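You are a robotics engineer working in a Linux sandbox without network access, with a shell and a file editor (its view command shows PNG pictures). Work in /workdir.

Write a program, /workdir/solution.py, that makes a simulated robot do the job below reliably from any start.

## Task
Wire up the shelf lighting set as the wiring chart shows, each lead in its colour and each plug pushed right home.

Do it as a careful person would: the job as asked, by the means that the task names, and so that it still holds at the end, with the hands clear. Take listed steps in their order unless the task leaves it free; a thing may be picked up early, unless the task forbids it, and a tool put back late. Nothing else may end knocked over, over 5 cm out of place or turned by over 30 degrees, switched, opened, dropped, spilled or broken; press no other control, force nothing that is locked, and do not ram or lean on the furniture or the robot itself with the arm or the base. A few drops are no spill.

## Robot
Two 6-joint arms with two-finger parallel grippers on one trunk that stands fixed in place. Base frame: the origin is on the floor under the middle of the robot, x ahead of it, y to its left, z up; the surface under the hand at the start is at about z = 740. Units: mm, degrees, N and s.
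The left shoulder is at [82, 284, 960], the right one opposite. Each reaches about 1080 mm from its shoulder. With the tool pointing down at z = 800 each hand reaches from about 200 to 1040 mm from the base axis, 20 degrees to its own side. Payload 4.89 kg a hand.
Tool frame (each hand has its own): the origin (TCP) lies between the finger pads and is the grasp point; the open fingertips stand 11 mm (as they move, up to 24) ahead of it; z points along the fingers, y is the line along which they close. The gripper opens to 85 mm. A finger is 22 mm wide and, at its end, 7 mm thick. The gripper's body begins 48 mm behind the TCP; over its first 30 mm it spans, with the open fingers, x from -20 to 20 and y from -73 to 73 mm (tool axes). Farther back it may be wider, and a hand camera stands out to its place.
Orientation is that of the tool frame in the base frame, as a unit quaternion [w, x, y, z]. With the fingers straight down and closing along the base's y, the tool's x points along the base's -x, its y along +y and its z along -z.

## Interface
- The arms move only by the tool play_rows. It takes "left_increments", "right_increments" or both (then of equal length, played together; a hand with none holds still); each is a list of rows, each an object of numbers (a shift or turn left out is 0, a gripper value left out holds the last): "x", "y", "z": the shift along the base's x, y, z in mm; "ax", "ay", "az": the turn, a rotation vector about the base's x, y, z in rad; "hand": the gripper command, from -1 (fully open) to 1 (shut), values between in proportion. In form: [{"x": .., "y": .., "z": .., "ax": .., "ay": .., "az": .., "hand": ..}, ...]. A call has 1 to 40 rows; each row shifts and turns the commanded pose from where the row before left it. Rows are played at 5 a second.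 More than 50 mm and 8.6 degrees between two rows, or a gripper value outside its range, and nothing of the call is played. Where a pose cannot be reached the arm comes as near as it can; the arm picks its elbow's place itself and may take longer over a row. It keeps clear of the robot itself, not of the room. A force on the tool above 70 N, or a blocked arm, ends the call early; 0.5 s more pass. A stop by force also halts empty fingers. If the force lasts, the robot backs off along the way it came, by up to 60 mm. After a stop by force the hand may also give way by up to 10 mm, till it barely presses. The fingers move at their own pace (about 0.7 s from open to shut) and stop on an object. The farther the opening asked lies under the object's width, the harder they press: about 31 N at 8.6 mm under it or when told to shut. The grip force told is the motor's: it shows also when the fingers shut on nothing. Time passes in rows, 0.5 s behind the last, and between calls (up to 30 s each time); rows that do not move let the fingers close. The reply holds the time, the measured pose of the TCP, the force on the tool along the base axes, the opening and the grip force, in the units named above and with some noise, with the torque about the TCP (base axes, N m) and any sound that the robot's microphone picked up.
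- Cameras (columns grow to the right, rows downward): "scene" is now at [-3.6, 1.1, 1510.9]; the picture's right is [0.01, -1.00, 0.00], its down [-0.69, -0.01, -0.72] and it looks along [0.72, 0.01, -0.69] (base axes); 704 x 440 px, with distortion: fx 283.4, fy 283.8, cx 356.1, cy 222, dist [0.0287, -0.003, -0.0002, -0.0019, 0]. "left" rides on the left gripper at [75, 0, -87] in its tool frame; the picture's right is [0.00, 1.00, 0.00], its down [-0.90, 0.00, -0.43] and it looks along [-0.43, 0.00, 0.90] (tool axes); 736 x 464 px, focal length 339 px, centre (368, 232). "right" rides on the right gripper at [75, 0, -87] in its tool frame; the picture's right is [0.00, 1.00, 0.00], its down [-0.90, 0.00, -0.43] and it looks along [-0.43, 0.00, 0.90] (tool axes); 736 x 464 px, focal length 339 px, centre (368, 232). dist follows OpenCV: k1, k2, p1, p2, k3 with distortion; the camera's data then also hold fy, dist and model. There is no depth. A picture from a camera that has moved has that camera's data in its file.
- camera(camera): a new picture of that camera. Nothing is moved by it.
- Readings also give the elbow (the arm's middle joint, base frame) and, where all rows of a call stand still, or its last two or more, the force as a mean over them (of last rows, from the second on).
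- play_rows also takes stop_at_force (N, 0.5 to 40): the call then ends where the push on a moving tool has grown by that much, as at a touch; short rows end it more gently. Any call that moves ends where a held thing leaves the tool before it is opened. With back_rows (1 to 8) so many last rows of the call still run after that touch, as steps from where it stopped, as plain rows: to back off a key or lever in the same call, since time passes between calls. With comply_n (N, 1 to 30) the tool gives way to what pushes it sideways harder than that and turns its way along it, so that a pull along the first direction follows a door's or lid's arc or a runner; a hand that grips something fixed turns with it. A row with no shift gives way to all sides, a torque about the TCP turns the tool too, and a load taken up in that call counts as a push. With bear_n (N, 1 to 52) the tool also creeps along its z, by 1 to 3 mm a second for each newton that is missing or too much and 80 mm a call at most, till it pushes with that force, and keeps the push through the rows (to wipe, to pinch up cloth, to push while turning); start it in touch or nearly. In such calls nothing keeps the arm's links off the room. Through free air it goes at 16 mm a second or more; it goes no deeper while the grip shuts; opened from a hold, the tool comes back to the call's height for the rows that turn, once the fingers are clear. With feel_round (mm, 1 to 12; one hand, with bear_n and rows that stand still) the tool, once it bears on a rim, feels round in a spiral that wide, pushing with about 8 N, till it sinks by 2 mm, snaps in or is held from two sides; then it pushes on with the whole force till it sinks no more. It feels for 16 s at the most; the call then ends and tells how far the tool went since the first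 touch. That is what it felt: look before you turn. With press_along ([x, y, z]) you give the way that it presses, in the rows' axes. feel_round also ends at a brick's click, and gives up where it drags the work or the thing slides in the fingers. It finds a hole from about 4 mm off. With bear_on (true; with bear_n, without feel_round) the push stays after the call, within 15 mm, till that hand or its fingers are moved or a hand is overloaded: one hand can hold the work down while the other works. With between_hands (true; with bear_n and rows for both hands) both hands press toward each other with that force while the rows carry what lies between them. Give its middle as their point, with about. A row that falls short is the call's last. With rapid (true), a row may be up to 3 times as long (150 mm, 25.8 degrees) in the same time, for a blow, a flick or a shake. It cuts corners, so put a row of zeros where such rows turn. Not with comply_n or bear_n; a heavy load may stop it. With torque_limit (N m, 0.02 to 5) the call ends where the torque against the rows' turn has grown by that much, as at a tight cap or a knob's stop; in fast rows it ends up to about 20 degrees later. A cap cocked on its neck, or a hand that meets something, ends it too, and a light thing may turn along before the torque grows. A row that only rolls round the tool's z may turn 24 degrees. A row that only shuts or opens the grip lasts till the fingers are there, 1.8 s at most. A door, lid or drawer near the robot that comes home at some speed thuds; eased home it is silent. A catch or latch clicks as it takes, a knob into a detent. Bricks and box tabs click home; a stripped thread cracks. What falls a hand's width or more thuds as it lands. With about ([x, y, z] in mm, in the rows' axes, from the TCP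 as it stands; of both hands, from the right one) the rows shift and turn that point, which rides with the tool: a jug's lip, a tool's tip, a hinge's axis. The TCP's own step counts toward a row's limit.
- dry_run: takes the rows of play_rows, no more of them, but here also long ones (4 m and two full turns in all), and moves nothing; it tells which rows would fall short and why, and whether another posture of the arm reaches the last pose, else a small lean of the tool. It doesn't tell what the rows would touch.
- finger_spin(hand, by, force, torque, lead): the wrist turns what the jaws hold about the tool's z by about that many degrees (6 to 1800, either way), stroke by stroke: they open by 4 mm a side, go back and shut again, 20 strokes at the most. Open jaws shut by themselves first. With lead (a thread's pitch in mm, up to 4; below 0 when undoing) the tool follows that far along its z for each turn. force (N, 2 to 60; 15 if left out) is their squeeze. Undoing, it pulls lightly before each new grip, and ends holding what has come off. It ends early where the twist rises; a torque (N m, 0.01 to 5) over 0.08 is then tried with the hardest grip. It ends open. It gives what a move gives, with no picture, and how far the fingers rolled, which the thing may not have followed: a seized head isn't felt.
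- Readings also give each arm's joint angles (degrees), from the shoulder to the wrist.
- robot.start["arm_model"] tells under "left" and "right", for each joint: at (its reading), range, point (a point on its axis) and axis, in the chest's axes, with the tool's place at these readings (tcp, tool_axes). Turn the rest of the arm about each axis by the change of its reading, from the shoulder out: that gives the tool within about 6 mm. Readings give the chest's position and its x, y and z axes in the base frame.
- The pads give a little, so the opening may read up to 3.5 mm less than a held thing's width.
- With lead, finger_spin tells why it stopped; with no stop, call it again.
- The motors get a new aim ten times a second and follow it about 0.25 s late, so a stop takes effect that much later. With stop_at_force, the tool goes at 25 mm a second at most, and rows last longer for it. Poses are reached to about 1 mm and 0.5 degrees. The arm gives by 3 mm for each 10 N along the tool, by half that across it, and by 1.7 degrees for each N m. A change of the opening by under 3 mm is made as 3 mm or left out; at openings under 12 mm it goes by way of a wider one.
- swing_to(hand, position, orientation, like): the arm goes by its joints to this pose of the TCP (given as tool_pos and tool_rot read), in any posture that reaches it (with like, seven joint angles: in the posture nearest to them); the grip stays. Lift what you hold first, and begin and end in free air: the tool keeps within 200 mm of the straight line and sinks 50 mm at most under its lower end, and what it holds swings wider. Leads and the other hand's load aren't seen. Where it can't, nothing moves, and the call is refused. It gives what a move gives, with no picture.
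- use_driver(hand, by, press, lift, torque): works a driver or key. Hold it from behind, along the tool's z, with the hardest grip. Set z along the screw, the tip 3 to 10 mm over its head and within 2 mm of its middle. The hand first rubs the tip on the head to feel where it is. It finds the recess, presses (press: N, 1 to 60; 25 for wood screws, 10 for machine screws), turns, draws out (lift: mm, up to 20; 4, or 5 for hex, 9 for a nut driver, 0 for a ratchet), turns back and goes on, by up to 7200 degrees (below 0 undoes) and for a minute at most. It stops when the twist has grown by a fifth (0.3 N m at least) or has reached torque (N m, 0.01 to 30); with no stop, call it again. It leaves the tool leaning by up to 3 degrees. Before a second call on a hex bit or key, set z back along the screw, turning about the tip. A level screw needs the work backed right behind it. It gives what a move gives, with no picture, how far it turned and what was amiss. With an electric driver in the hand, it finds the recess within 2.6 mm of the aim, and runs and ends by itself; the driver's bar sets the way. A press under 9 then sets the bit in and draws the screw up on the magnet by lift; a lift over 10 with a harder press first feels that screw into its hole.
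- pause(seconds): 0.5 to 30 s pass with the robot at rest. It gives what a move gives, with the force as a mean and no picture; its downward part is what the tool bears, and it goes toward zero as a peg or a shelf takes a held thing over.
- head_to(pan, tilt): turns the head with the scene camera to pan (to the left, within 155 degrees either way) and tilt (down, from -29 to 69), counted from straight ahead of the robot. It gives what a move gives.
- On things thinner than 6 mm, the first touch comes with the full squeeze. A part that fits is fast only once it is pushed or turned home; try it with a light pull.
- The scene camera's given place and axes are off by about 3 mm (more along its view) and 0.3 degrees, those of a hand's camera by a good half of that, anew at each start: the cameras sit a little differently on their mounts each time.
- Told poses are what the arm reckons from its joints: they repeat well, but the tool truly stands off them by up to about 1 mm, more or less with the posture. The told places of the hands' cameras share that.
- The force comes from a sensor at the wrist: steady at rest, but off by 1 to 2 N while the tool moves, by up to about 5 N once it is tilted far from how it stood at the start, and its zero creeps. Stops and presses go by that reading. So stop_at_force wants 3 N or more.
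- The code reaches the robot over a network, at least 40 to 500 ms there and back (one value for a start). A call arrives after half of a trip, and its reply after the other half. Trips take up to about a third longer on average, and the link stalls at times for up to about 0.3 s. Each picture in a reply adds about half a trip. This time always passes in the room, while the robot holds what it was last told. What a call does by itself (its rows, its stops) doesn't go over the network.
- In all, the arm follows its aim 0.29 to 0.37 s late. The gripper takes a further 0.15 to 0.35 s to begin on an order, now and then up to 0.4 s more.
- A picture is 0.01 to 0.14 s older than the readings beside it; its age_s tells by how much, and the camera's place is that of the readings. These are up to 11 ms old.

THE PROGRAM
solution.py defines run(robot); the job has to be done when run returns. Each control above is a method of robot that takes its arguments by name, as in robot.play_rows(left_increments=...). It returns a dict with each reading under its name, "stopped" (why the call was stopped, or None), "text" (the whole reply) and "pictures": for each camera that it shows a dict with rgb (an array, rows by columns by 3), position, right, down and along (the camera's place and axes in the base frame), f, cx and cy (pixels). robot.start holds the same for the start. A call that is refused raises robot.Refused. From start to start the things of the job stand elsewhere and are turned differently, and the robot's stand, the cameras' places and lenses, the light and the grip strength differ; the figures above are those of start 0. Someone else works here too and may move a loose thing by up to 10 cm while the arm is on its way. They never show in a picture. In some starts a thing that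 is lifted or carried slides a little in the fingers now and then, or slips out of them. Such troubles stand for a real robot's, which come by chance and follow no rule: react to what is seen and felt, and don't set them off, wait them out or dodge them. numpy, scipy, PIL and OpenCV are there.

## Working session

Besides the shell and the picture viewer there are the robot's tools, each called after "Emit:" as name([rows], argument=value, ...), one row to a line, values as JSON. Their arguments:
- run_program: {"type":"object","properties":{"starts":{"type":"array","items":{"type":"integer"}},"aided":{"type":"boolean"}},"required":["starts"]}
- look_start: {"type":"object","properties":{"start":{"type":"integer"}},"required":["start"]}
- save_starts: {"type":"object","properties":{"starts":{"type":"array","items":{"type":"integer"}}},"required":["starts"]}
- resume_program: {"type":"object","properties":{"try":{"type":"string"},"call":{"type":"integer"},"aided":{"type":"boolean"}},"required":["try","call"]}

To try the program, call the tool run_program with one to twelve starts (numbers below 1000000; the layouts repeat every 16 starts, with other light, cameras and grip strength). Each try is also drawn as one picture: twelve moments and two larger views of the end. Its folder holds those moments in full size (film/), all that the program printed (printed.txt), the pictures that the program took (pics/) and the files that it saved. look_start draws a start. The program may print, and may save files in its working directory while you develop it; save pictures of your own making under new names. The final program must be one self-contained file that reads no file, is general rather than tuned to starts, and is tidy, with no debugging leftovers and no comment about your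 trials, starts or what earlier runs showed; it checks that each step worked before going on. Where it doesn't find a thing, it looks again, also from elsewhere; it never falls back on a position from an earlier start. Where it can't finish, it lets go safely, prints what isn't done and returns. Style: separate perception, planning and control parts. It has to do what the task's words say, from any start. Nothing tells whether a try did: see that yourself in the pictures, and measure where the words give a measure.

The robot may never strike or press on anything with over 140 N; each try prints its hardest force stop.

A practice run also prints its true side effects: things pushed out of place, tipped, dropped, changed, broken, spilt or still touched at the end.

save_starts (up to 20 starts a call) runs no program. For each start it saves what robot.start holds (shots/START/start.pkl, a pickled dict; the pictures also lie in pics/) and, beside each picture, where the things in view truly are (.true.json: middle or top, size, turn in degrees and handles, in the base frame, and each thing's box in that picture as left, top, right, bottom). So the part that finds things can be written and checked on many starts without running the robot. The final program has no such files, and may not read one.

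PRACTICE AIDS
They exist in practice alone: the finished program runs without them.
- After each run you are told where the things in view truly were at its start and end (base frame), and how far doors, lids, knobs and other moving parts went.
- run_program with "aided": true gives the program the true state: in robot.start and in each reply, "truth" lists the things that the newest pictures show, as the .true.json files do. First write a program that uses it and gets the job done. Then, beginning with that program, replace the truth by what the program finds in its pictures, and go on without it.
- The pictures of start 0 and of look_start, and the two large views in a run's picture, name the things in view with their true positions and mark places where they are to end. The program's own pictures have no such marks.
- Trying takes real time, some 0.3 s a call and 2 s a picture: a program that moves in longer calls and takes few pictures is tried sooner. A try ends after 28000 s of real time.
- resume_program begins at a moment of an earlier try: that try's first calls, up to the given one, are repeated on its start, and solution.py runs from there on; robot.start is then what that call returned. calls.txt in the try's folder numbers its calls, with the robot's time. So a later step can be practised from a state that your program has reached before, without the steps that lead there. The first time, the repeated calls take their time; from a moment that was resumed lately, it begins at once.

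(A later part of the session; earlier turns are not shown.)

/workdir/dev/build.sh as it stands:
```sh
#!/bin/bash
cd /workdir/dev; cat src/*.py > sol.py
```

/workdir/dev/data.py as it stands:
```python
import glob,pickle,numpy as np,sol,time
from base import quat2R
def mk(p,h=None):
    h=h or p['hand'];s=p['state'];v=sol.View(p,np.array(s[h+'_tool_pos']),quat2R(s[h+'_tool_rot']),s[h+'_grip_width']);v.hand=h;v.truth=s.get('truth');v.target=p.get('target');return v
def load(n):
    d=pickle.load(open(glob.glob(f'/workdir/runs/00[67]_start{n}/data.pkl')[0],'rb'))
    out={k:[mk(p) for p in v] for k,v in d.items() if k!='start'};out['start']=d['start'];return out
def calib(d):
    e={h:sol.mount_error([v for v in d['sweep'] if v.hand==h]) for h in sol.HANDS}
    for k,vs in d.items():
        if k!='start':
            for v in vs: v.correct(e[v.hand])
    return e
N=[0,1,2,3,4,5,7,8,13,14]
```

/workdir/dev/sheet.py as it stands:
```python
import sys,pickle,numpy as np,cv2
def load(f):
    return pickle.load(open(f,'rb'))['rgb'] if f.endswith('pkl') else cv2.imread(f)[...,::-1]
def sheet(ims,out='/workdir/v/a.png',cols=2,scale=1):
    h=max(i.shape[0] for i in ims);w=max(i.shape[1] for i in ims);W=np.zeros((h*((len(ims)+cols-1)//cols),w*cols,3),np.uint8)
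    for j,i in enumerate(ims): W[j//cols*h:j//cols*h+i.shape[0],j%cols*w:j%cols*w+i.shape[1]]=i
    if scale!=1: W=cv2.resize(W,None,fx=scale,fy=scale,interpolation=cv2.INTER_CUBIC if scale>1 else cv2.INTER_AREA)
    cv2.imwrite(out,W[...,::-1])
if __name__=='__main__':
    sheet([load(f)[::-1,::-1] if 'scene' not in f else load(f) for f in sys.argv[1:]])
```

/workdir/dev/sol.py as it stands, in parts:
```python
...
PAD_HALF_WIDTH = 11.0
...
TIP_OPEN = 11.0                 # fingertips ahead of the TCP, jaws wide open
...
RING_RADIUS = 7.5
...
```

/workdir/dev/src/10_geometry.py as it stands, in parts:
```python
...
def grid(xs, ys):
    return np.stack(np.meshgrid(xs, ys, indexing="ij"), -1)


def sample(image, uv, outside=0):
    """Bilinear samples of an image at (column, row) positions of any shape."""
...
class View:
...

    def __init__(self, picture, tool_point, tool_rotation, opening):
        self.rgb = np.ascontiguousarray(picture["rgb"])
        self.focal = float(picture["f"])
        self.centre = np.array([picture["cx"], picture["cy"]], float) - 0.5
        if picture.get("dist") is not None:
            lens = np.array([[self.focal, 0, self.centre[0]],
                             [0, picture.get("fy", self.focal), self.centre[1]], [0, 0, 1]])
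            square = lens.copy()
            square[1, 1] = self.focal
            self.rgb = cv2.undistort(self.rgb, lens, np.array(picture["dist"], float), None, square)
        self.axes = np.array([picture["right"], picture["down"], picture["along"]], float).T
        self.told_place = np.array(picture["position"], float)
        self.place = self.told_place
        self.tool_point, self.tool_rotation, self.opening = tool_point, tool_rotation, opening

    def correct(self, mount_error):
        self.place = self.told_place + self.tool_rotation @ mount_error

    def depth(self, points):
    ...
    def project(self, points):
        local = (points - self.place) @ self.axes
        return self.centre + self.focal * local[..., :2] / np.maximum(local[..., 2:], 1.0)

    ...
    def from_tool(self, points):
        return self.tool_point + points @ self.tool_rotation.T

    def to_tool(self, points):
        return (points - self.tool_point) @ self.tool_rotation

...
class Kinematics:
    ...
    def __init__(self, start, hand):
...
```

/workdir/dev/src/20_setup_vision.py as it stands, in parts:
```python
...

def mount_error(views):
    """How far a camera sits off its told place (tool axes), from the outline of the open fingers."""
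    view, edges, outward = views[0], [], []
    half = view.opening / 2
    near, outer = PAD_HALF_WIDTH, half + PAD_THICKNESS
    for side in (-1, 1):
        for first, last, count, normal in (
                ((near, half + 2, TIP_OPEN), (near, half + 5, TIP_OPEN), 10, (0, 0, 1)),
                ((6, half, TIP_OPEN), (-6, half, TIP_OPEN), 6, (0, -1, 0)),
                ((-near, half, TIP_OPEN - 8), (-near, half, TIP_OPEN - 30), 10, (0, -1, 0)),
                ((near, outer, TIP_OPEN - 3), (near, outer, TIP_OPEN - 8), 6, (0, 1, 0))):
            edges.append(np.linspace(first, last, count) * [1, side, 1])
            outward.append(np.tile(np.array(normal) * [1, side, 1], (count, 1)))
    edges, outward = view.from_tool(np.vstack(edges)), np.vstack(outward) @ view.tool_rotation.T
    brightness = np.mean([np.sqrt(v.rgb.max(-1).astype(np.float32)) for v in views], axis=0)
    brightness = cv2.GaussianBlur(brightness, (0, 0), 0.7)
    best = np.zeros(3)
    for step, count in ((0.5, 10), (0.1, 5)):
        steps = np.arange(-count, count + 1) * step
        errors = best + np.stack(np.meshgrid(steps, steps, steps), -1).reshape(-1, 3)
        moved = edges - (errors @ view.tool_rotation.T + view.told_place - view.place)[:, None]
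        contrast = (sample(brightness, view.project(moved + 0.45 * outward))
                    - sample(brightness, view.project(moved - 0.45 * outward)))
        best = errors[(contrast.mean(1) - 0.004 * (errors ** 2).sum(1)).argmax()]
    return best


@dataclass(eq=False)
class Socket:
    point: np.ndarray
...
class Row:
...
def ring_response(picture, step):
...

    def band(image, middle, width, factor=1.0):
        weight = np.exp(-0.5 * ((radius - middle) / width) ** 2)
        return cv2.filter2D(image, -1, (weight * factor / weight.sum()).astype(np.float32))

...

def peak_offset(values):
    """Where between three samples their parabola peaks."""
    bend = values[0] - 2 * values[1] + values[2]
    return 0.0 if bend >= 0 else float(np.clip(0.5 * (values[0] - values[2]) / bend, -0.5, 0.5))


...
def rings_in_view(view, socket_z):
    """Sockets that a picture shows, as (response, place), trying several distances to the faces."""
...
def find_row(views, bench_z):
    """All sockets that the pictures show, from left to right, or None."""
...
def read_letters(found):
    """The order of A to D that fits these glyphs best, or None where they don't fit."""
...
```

View /workdir/v/a.png

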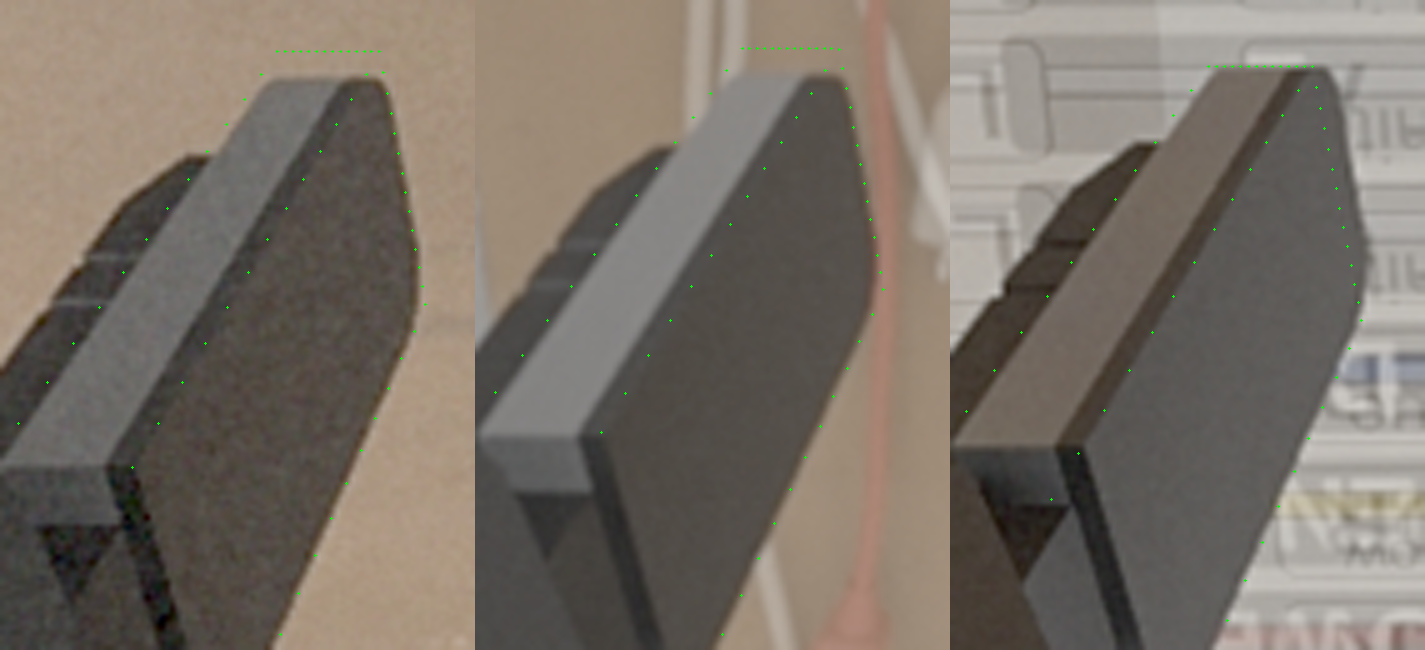

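```bash
cd /workdir/dev; python3 - <<'EOF'
import re
s=open('src/10_geometry.py').read()
s=s.replace('''    def __init__(self, picture, tool_point, tool_rotation, opening):''','''    def __init__(self, picture, tool_point, tool_rotation, opening, mount, mount_axes):''')
s=s.replace('''        self.axes = np.array([picture["right"], picture["down"], picture["along"]], float).T
        self.told_place = np.array(picture["position"], float)
        self.place = self.told_place
        self.tool_point, self.tool_rotation, self.opening = tool_point, tool_rotation, opening

    def correct(self, mount_error):
        self.place = self.told_place + self.tool_rotation @ mount_error
''','''        self.tool_point, self.tool_rotation, self.opening = tool_point, tool_rotation, opening
        self.axes = tool_rotation @ mount_axes
        self.place = self.from_tool(mount)
''')
open('src/10_geometry.py','w').write(s)
s=open('src/20_setup_vision.py').read()
a=s.index('def mount_error');b=s.index('@dataclass(eq=False)\nclass Socket')
s=s[:a]+'''PAD_OUTLINE = (9.6, 10.2, 6.4)      # x and z of a pad's rounded corner, and its plate's thickness


def true_mount(views):
    """Where a camera really sits (tool axes), from the outline of the open fingers."""
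    view, edges, outward = views[0], [], []
    half, side_x = view.opening / 2, PAD_HALF_WIDTH
    corner_x, corner_z, plate = PAD_OUTLINE
    for side in (-1, 1):
        for first, last, count, normal in (
                ((corner_x, half + 1.5, corner_z), (corner_x, half + 5, corner_z), 10, (0, 0, 1)),
                ((5, half, TIP_OPEN), (-5, half, TIP_OPEN), 8, (0, -1, 0)),
                ((-side_x, half, TIP_OPEN - 8), (-side_x, half, TIP_OPEN - 30), 10, (0, -1, 0)),
                ((side_x, half + plate, TIP_OPEN - 4), (side_x, half + plate, TIP_OPEN - 9), 6, (0, 1, 0))):
            edges.append(np.linspace(first, last, count) * [1, side, 1])
            outward.append(np.tile(np.array(normal) * [1, side, 1], (count, 1)))
    edges, outward = view.from_tool(np.vstack(edges)), np.vstack(outward) @ view.tool_rotation.T
    brightness = np.mean([np.sqrt(v.rgb.max(-1).astype(np.float32)) for v in views], axis=0)
    brightness = cv2.GaussianBlur(brightness, (0, 0), 0.7)
    error = np.zeros(3)
    for step, count in ((0.5, 12), (0.1, 6)):
        steps = np.arange(-count, count + 1) * step
        errors = error + np.stack(np.meshgrid(steps, steps, steps), -1).reshape(-1, 3)
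        moved = edges - (errors @ view.tool_rotation.T)[:, None]
        contrast = (sample(brightness, view.project(moved + 0.45 * outward))
                    - sample(brightness, view.project(moved - 0.45 * outward)))
        error = errors[(contrast.mean(1) - 0.002 * (errors ** 2).sum(1)).argmax()]
    return view.to_tool(view.place) + error


'''+s[b:]
a=s.index('    def band(image');b=s.index('def peak_offset')
s=s[:a]+'''    def mean_over(image, weight, factor=1.0):
        return cv2.filter2D(image, -1, (weight * factor / weight.sum()).astype(np.float32))

    def roundness(weight):
        return np.maximum(mean_over(cos2, weight, np.cos(2 * angle)) + mean_over(sin2, weight, np.sin(2 * angle)), 0)

    rim, hole = np.exp(-0.5 * ((radius - RING_RADIUS) / 0.6) ** 2), np.exp(-0.5 * ((radius - 3.0) / 0.7) ** 2)
    quarters = np.array([roundness(rim * np.maximum(np.cos(angle - turn), 0) ** 4)
                         for turn in np.arange(4) * math.pi / 2])
    bright = logs.max(-1)
    ring = 1.0 * (np.abs(radius - 5.5) < 0.7)
    level = mean_over(bright, ring)
    spread = np.sqrt(np.maximum(mean_over(bright ** 2, ring) - level ** 2, 0))
    dark_hole = np.clip((level - mean_over(bright, 1.0 * (radius < 1.3))) / 0.2, 0.3, 1)
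    return np.sqrt((quarters.min(0) + quarters.mean(0)) / 2 * roundness(hole)) * dark_hole / (1 + (spread / 0.2) ** 2)


'''+s[b:]
open('src/20_setup_vision.py','w').write(s)
s=open('data.py').read()
s=s.replace("s[h+'_grip_width'])","s[h+'_grip_width'],np.array([75.3,0,-87.4]),MA)").replace("def mk(","MA=np.array([[0,1,0],[-.9028,0,-.4301],[-.4301,0,.9028]]).T\ndef mk(").replace('sol.mount_error','sol.true_mount').replace('v.correct(e[v.hand])','v.place=v.from_tool(e[v.hand])')
open('data.py','w').write(s)
EOF
./build.sh; cat > t3.py <<'EOF'
from data import *
np.set_printoptions(precision=2,suppress=True,linewidth=200)
D=[load(n) for n in N]
for po in ((9.6,10.2,6.4),(9.3,9.9,6.4),(9.9,10.5,6.4),(9.6,10.2,6.0),(9.6,10.2,6.8)):
    sol.PAD_OUTLINE=po
    E=np.array([[sol.true_mount([v for v in d[k] if v.hand==h])-[75.3,0,-87.4] for k in('sweep','survey','fing')] for d in D for h in sol.HANDS])
    print(po,'mean',E.mean(0).round(1).tolist(),'sd',E[:,2].std(0),'diff sweep',(E[:,0]-E[:,2]).std(0),'survey',(E[:,1]-E[:,2]).std(0))
EOF
python3 t3.py; cat > t1.py <<'EOF'
from data import *
np.set_printoptions(precision=1,suppress=True,linewidth=200)
for n in N:
    d=load(n);e=calib(d);t1=time.time()
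    r=sol.find_row(d['sweep'],740)
    print(n,'%.1f'%(time.time()-t1),r.middle,round(r.heading,2),' '.join('%s%s%d'%(s.colour[0],'c' if s.on_controller else '',s.point[1]-r.middle[1]) for s in r.sockets),sol.read_letters([s.glyph for s in r.sockets if s.colour=='white' and not s.on_controller]))
    if n in (0,8):
        for v in d['sweep'][1:6]: print('   ',[(round(a,2),*p[:2].round().astype(int).tolist()) for a,p in sol.rings_in_view(v,762)])
EOF
python3 t1.py
```

```text
(9.6, 10.2, 6.4) mean [[-0.2, 0.1, 0.5], [-0.3, 0.1, 0.3], [-0.2, 0.1, 0.4]] sd [1.46 1.05 2.22] diff sweep [0.09 0.04 0.21] survey [0.08 0.04 0.14]
(9.3, 9.9, 6.4) mean [[-0.4, 0.1, 0.2], [-0.4, 0.1, 0.1], [-0.4, 0.1, 0.1]] sd [1.47 1.05 2.23] diff sweep [0.07 0.04 0.12] survey [0.07 0.03 0.12]
(9.9, 10.5, 6.4) mean [[-0.1, 0.1, 0.7], [-0.3, 0.1, 0.3], [-0.2, 0.1, 0.8]] sd [1.47 1.05 2.23] diff sweep [0.12 0.04 0.29] survey [0.14 0.04 0.18]
(9.6, 10.2, 6.0) mean [[-0.4, 0.1, 0.6], [-0.3, 0.1, 0.4], [-0.4, 0.1, 0.6]] sd [1.47 1.04 2.21] diff sweep [0.07 0.04 0.14] survey [0.08 0.04 0.12]
(9.6, 10.2, 6.8) mean [[-0.0, 0.1, 0.3], [-0.2, 0.1, 0.3], [0.0, 0.1, 0.2]] sd [1.5  1.07 2.31] diff sweep [0.45 0.29 0.66] survey [0.44 0.29 0.66]
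0 2.2 [898.3  36.5 762. ] -0.04 r387 y298 b207 rc118 yc82 bc46 wc11 wc-19 wc-55 wc-90 w-164 w-239 w-314 w-387 ['A', 'B', 'C', 'D']
    [(0.89, 899, 125), (0.88, 898, 89), (0.91, 898, 53), (0.95, 898, 17), (0.95, 898, -19), (0.94, 898, -54), (0.86, 897, -131), (0.86, 897, -205)]
    [(0.93, 899, 424), (0.96, 899, 333), (0.4, 899, 242)]
    [(0.95, 899, -14), (0.95, 899, -51), (0.86, 899, -128), (0.83, 898, -203), (0.87, 897, -278), (0.86, 897, -352)]
    [(0.92, 899, 426), (0.96, 899, 335), (0.93, 899, 244), (0.86, 898, 152), (0.91, 898, 117)]
    [(0.86, 899, -200), (0.86, 899, -276), (0.88, 898, -351)]
1 2.2 [897.5 -14.5 762. ] -0.08 r388 y299 b210 rc118 yc83 bc50 wc14 wc-20 wc-56 wc-91 w-165 w-240 w-313 w-388 ['A', 'B', 'C', 'D']
2 2.1 [896.8 -61.8 762. ] -0.12 r387 y296 b207 rc117 yc83 bc47 wc12 wc-23 wc-56 wc-92 w-167 w-241 w-315 w-387 ['A', 'B', 'C', 'D']
3 2.1 [898.9  36.7 762. ] 0.08 r389 y299 b207 rc119 yc83 bc48 wc12 wc-21 wc-57 wc-92 w-166 w-241 w-316 w-389 ['A', 'B', 'C', 'D']
4 2.2 [895.9  35.5 762. ] -0.02 r388 y299 b208 rc119 yc84 bc48 wc13 wc-20 wc-55 wc-90 w-166 w-240 w-314 w-388 ['A', 'B', 'C', 'D']
5 2.1 [897.4 -63.  762. ] -0.18 r388 y297 b208 rc117 yc83 bc48 wc12 wc-22 wc-56 wc-92 w-167 w-240 w-315 w-388 ['A', 'B', 'C', 'D']
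7 2.2 [897.  -62.4 762. ] 0.04 r388 y297 b208 rc117 yc85 bc49 wc14 wc-21 wc-56 wc-91 w-167 w-240 w-315 w-388 ['A', 'B', 'C', 'D']
8 2.1 [897.5  35.7 762. ] -0.06 r387 y298 b207 rc118 yc83 bc47 wc12 wc-19 wc-55 wc-90 w-165 w-240 w-314 w-387 ['A', 'B', 'C', 'D']
    [(0.94, 898, 122), (0.91, 898, 87), (0.92, 897, 52), (0.92, 897, 16), (0.93, 897, -19), (0.93, 897, -55), (0.86, 897, -131), (0.87, 897, -205)]
    [(0.96, 898, 423), (0.96, 898, 332)]
    [(0.9, 898, -18), (0.89, 898, -53), (0.9, 898, -129), (0.87, 897, -204), (0.86, 897, -279), (0.88, 897, -354)]
    [(0.92, 898, 426), (0.97, 898, 335), (0.96, 898, 243), (0.91, 898, 152), (0.94, 897, 116)]
    [(0.86, 897, -202), (0.88, 897, -277), (0.87, 897, -352)]
13 2.2 [898.1 237.1 762. ] -0.17 r388 y296 b208 rc119 yc83 bc47 wc12 wc-23 wc-56 wc-92 w-168 w-240 w-315 w-388 ['A', 'B', 'C', 'D']
14 2.2 [898.8  36.5 762. ] -0.0 r389 y300 b208 rc120 yc84 bc48 wc13 wc-20 wc-56 wc-91 w-165 w-240 w-315 w-389 ['A', 'B', 'C', 'D']
```

```bash
cd /workdir/dev; cat > t4.py <<'EOF'
from data import *
from sheet import sheet
import cv2
np.set_printoptions(precision=2,suppress=True,linewidth=200)
ims=[]
for n in N:
    d=load(n);calib(d)
    obs=[(p,v) for v in d['sweep'] for r,p in sol.rings_in_view(v,762) if r>.7];Z=[]
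    for i,(p,v) in enumerate(obs):
        for q,w in obs[:i]:
            if np.linalg.norm(p-q)<12 and v.hand==w.hand:
                a=p-v.place;b=q-w.place;t=np.linalg.lstsq(np.c_[a,-b],w.place-v.place,rcond=None)[0];Z.append(((v.place+t[0]*a+w.place+t[1]*b)/2)[[0,2]].tolist()+[v.hand=='left'])
    Z=np.array(Z);out=[]
    for v in d['survey']:
        T=np.median(sol.sample(v.rgb,v.project(np.dstack([sol.grid(np.arange(620,880,4.),v.place[1]+np.arange(-90,90,4.)),np.full((65,45),740.)]))).reshape(-1,3),0)+4
        for t in v.truth:
            if 'plug' in t['name'] and abs(t['centre'][1]-v.place[1])<90:
                c=sol.sample(cv2.blur(v.rgb,(3,3)),v.project(np.array([t['centre']])+[0,0,5.]))[0]+4.;l=np.log(c/T);out.append((t['name'][0],l[0]-l[1],l[2]-l[1],l[1]))
    print(n,np.median(Z[Z[:,2]==1,:2],0),np.median(Z[Z[:,2]==0,:2],0),T-4,[(k,np.mean([o[1:] for o in out if o[0]==k],0).round(2).tolist()) for k in 'rybw'])
    if n in(3,4,8,14):
        v=d['close0'][2];uv=v.project(np.array(v.target['centre'])).astype(int);c=v.rgb[uv[1]-45:uv[1]+45,uv[0]-45:uv[0]+45][::-1,::-1]
        v=d['close1'][0];uv=v.project(np.array(v.target['centre'])).astype(int);c=np.hstack([c,v.rgb[uv[1]-45:uv[1]+45,uv[0]-45:uv[0]+45][::-1,::-1]])
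        l=np.log((cv2.GaussianBlur(c.astype(np.float32),(0,0),.6)+4)/T);ch=np.clip((l[...,2]-l[...,0])/.7,0,1)
        ims+=[c,np.dstack([(ch*255).astype(np.uint8)]*3)]
sheet(ims,cols=4,scale=2.2)
EOF
python3 t4.py
```

```text
0 [896.01 763.81] [895.14 764.19] [131. 104.  79.] [('r', [0.77, 0.19, -0.39]), ('y', [-0.06, -0.89, 0.47]), ('b', [-0.68, 0.84, 0.0]), ('w', [-0.23, 0.24, 0.81])]
1 [895.43 763.77] [895.21 763.41] [122. 100.  77.] [('r', [0.8, 0.2, -0.44]), ('y', [-0.06, -0.92, 0.6]), ('b', [-0.65, 0.82, 0.03]), ('w', [-0.23, 0.24, 0.78])]
2 [895.02 763.96] [894.54 763.37] [101.  80.  60.] [('r', [0.76, 0.22, -0.39]), ('y', [-0.07, -0.81, 0.63]), ('b', [-0.65, 0.84, -0.04]), ('w', [-0.22, 0.24, 0.85])]
3 [895.51 764.52] [896.34 764.02] [121.  96.  73.] [('r', [0.71, 0.21, -0.34]), ('y', [-0.05, -1.26, 0.45]), ('b', [-0.68, 0.84, -0.14]), ('w', [-0.22, 0.24, 0.81])]
4 [894.18 763.41] [895.61 762.02] [104.  80.  60.] [('r', [0.78, 0.21, -0.4]), ('y', [-0.06, -0.83, 0.62]), ('b', [-0.65, 0.83, -0.01]), ('w', [-0.22, 0.25, 0.8])]
5 [896.7  763.67] [895.14 763.24] [102.  78.  56.] [('r', [0.77, 0.2, -0.4]), ('y', [-0.07, -0.91, 0.61]), ('b', [-0.66, 0.83, 0.0]), ('w', [-0.23, 0.24, 0.83])]
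7 [894.97 763.56] [896.08 762.89] [101.  80.  60.] [('r', [0.77, 0.19, -0.38]), ('y', [-0.06, -0.86, 0.59]), ('b', [-0.65, 0.83, 0.04]), ('w', [-0.22, 0.24, 0.84])]
8 [895.05 764.01] [895.53 763.34] [113.  94.  73.] [('r', [0.73, 0.2, -0.39]), ('y', [-0.06, -0.88, 0.61]), ('b', [-0.67, 0.83, 0.03]), ('w', [-0.22, 0.24, 0.81])]
13 [895.91 763.89] [895.12 763.58] [108.  86.  64.] [('r', [0.77, 0.21, -0.4]), ('y', [-0.05, -0.99, 0.38]), ('b', [-0.64, 0.84, -0.15]), ('w', [-0.23, 0.25, 0.8])]
14 [895.52 764.11] [896.42 763.78] [101.  84.  63.] [('r', [0.75, 0.2, -0.36]), ('y', [-0.07, -0.85, 0.61]), ('b', [-0.66, 0.84, -0.06]), ('w', [-0.22, 0.24, 0.8])]
```

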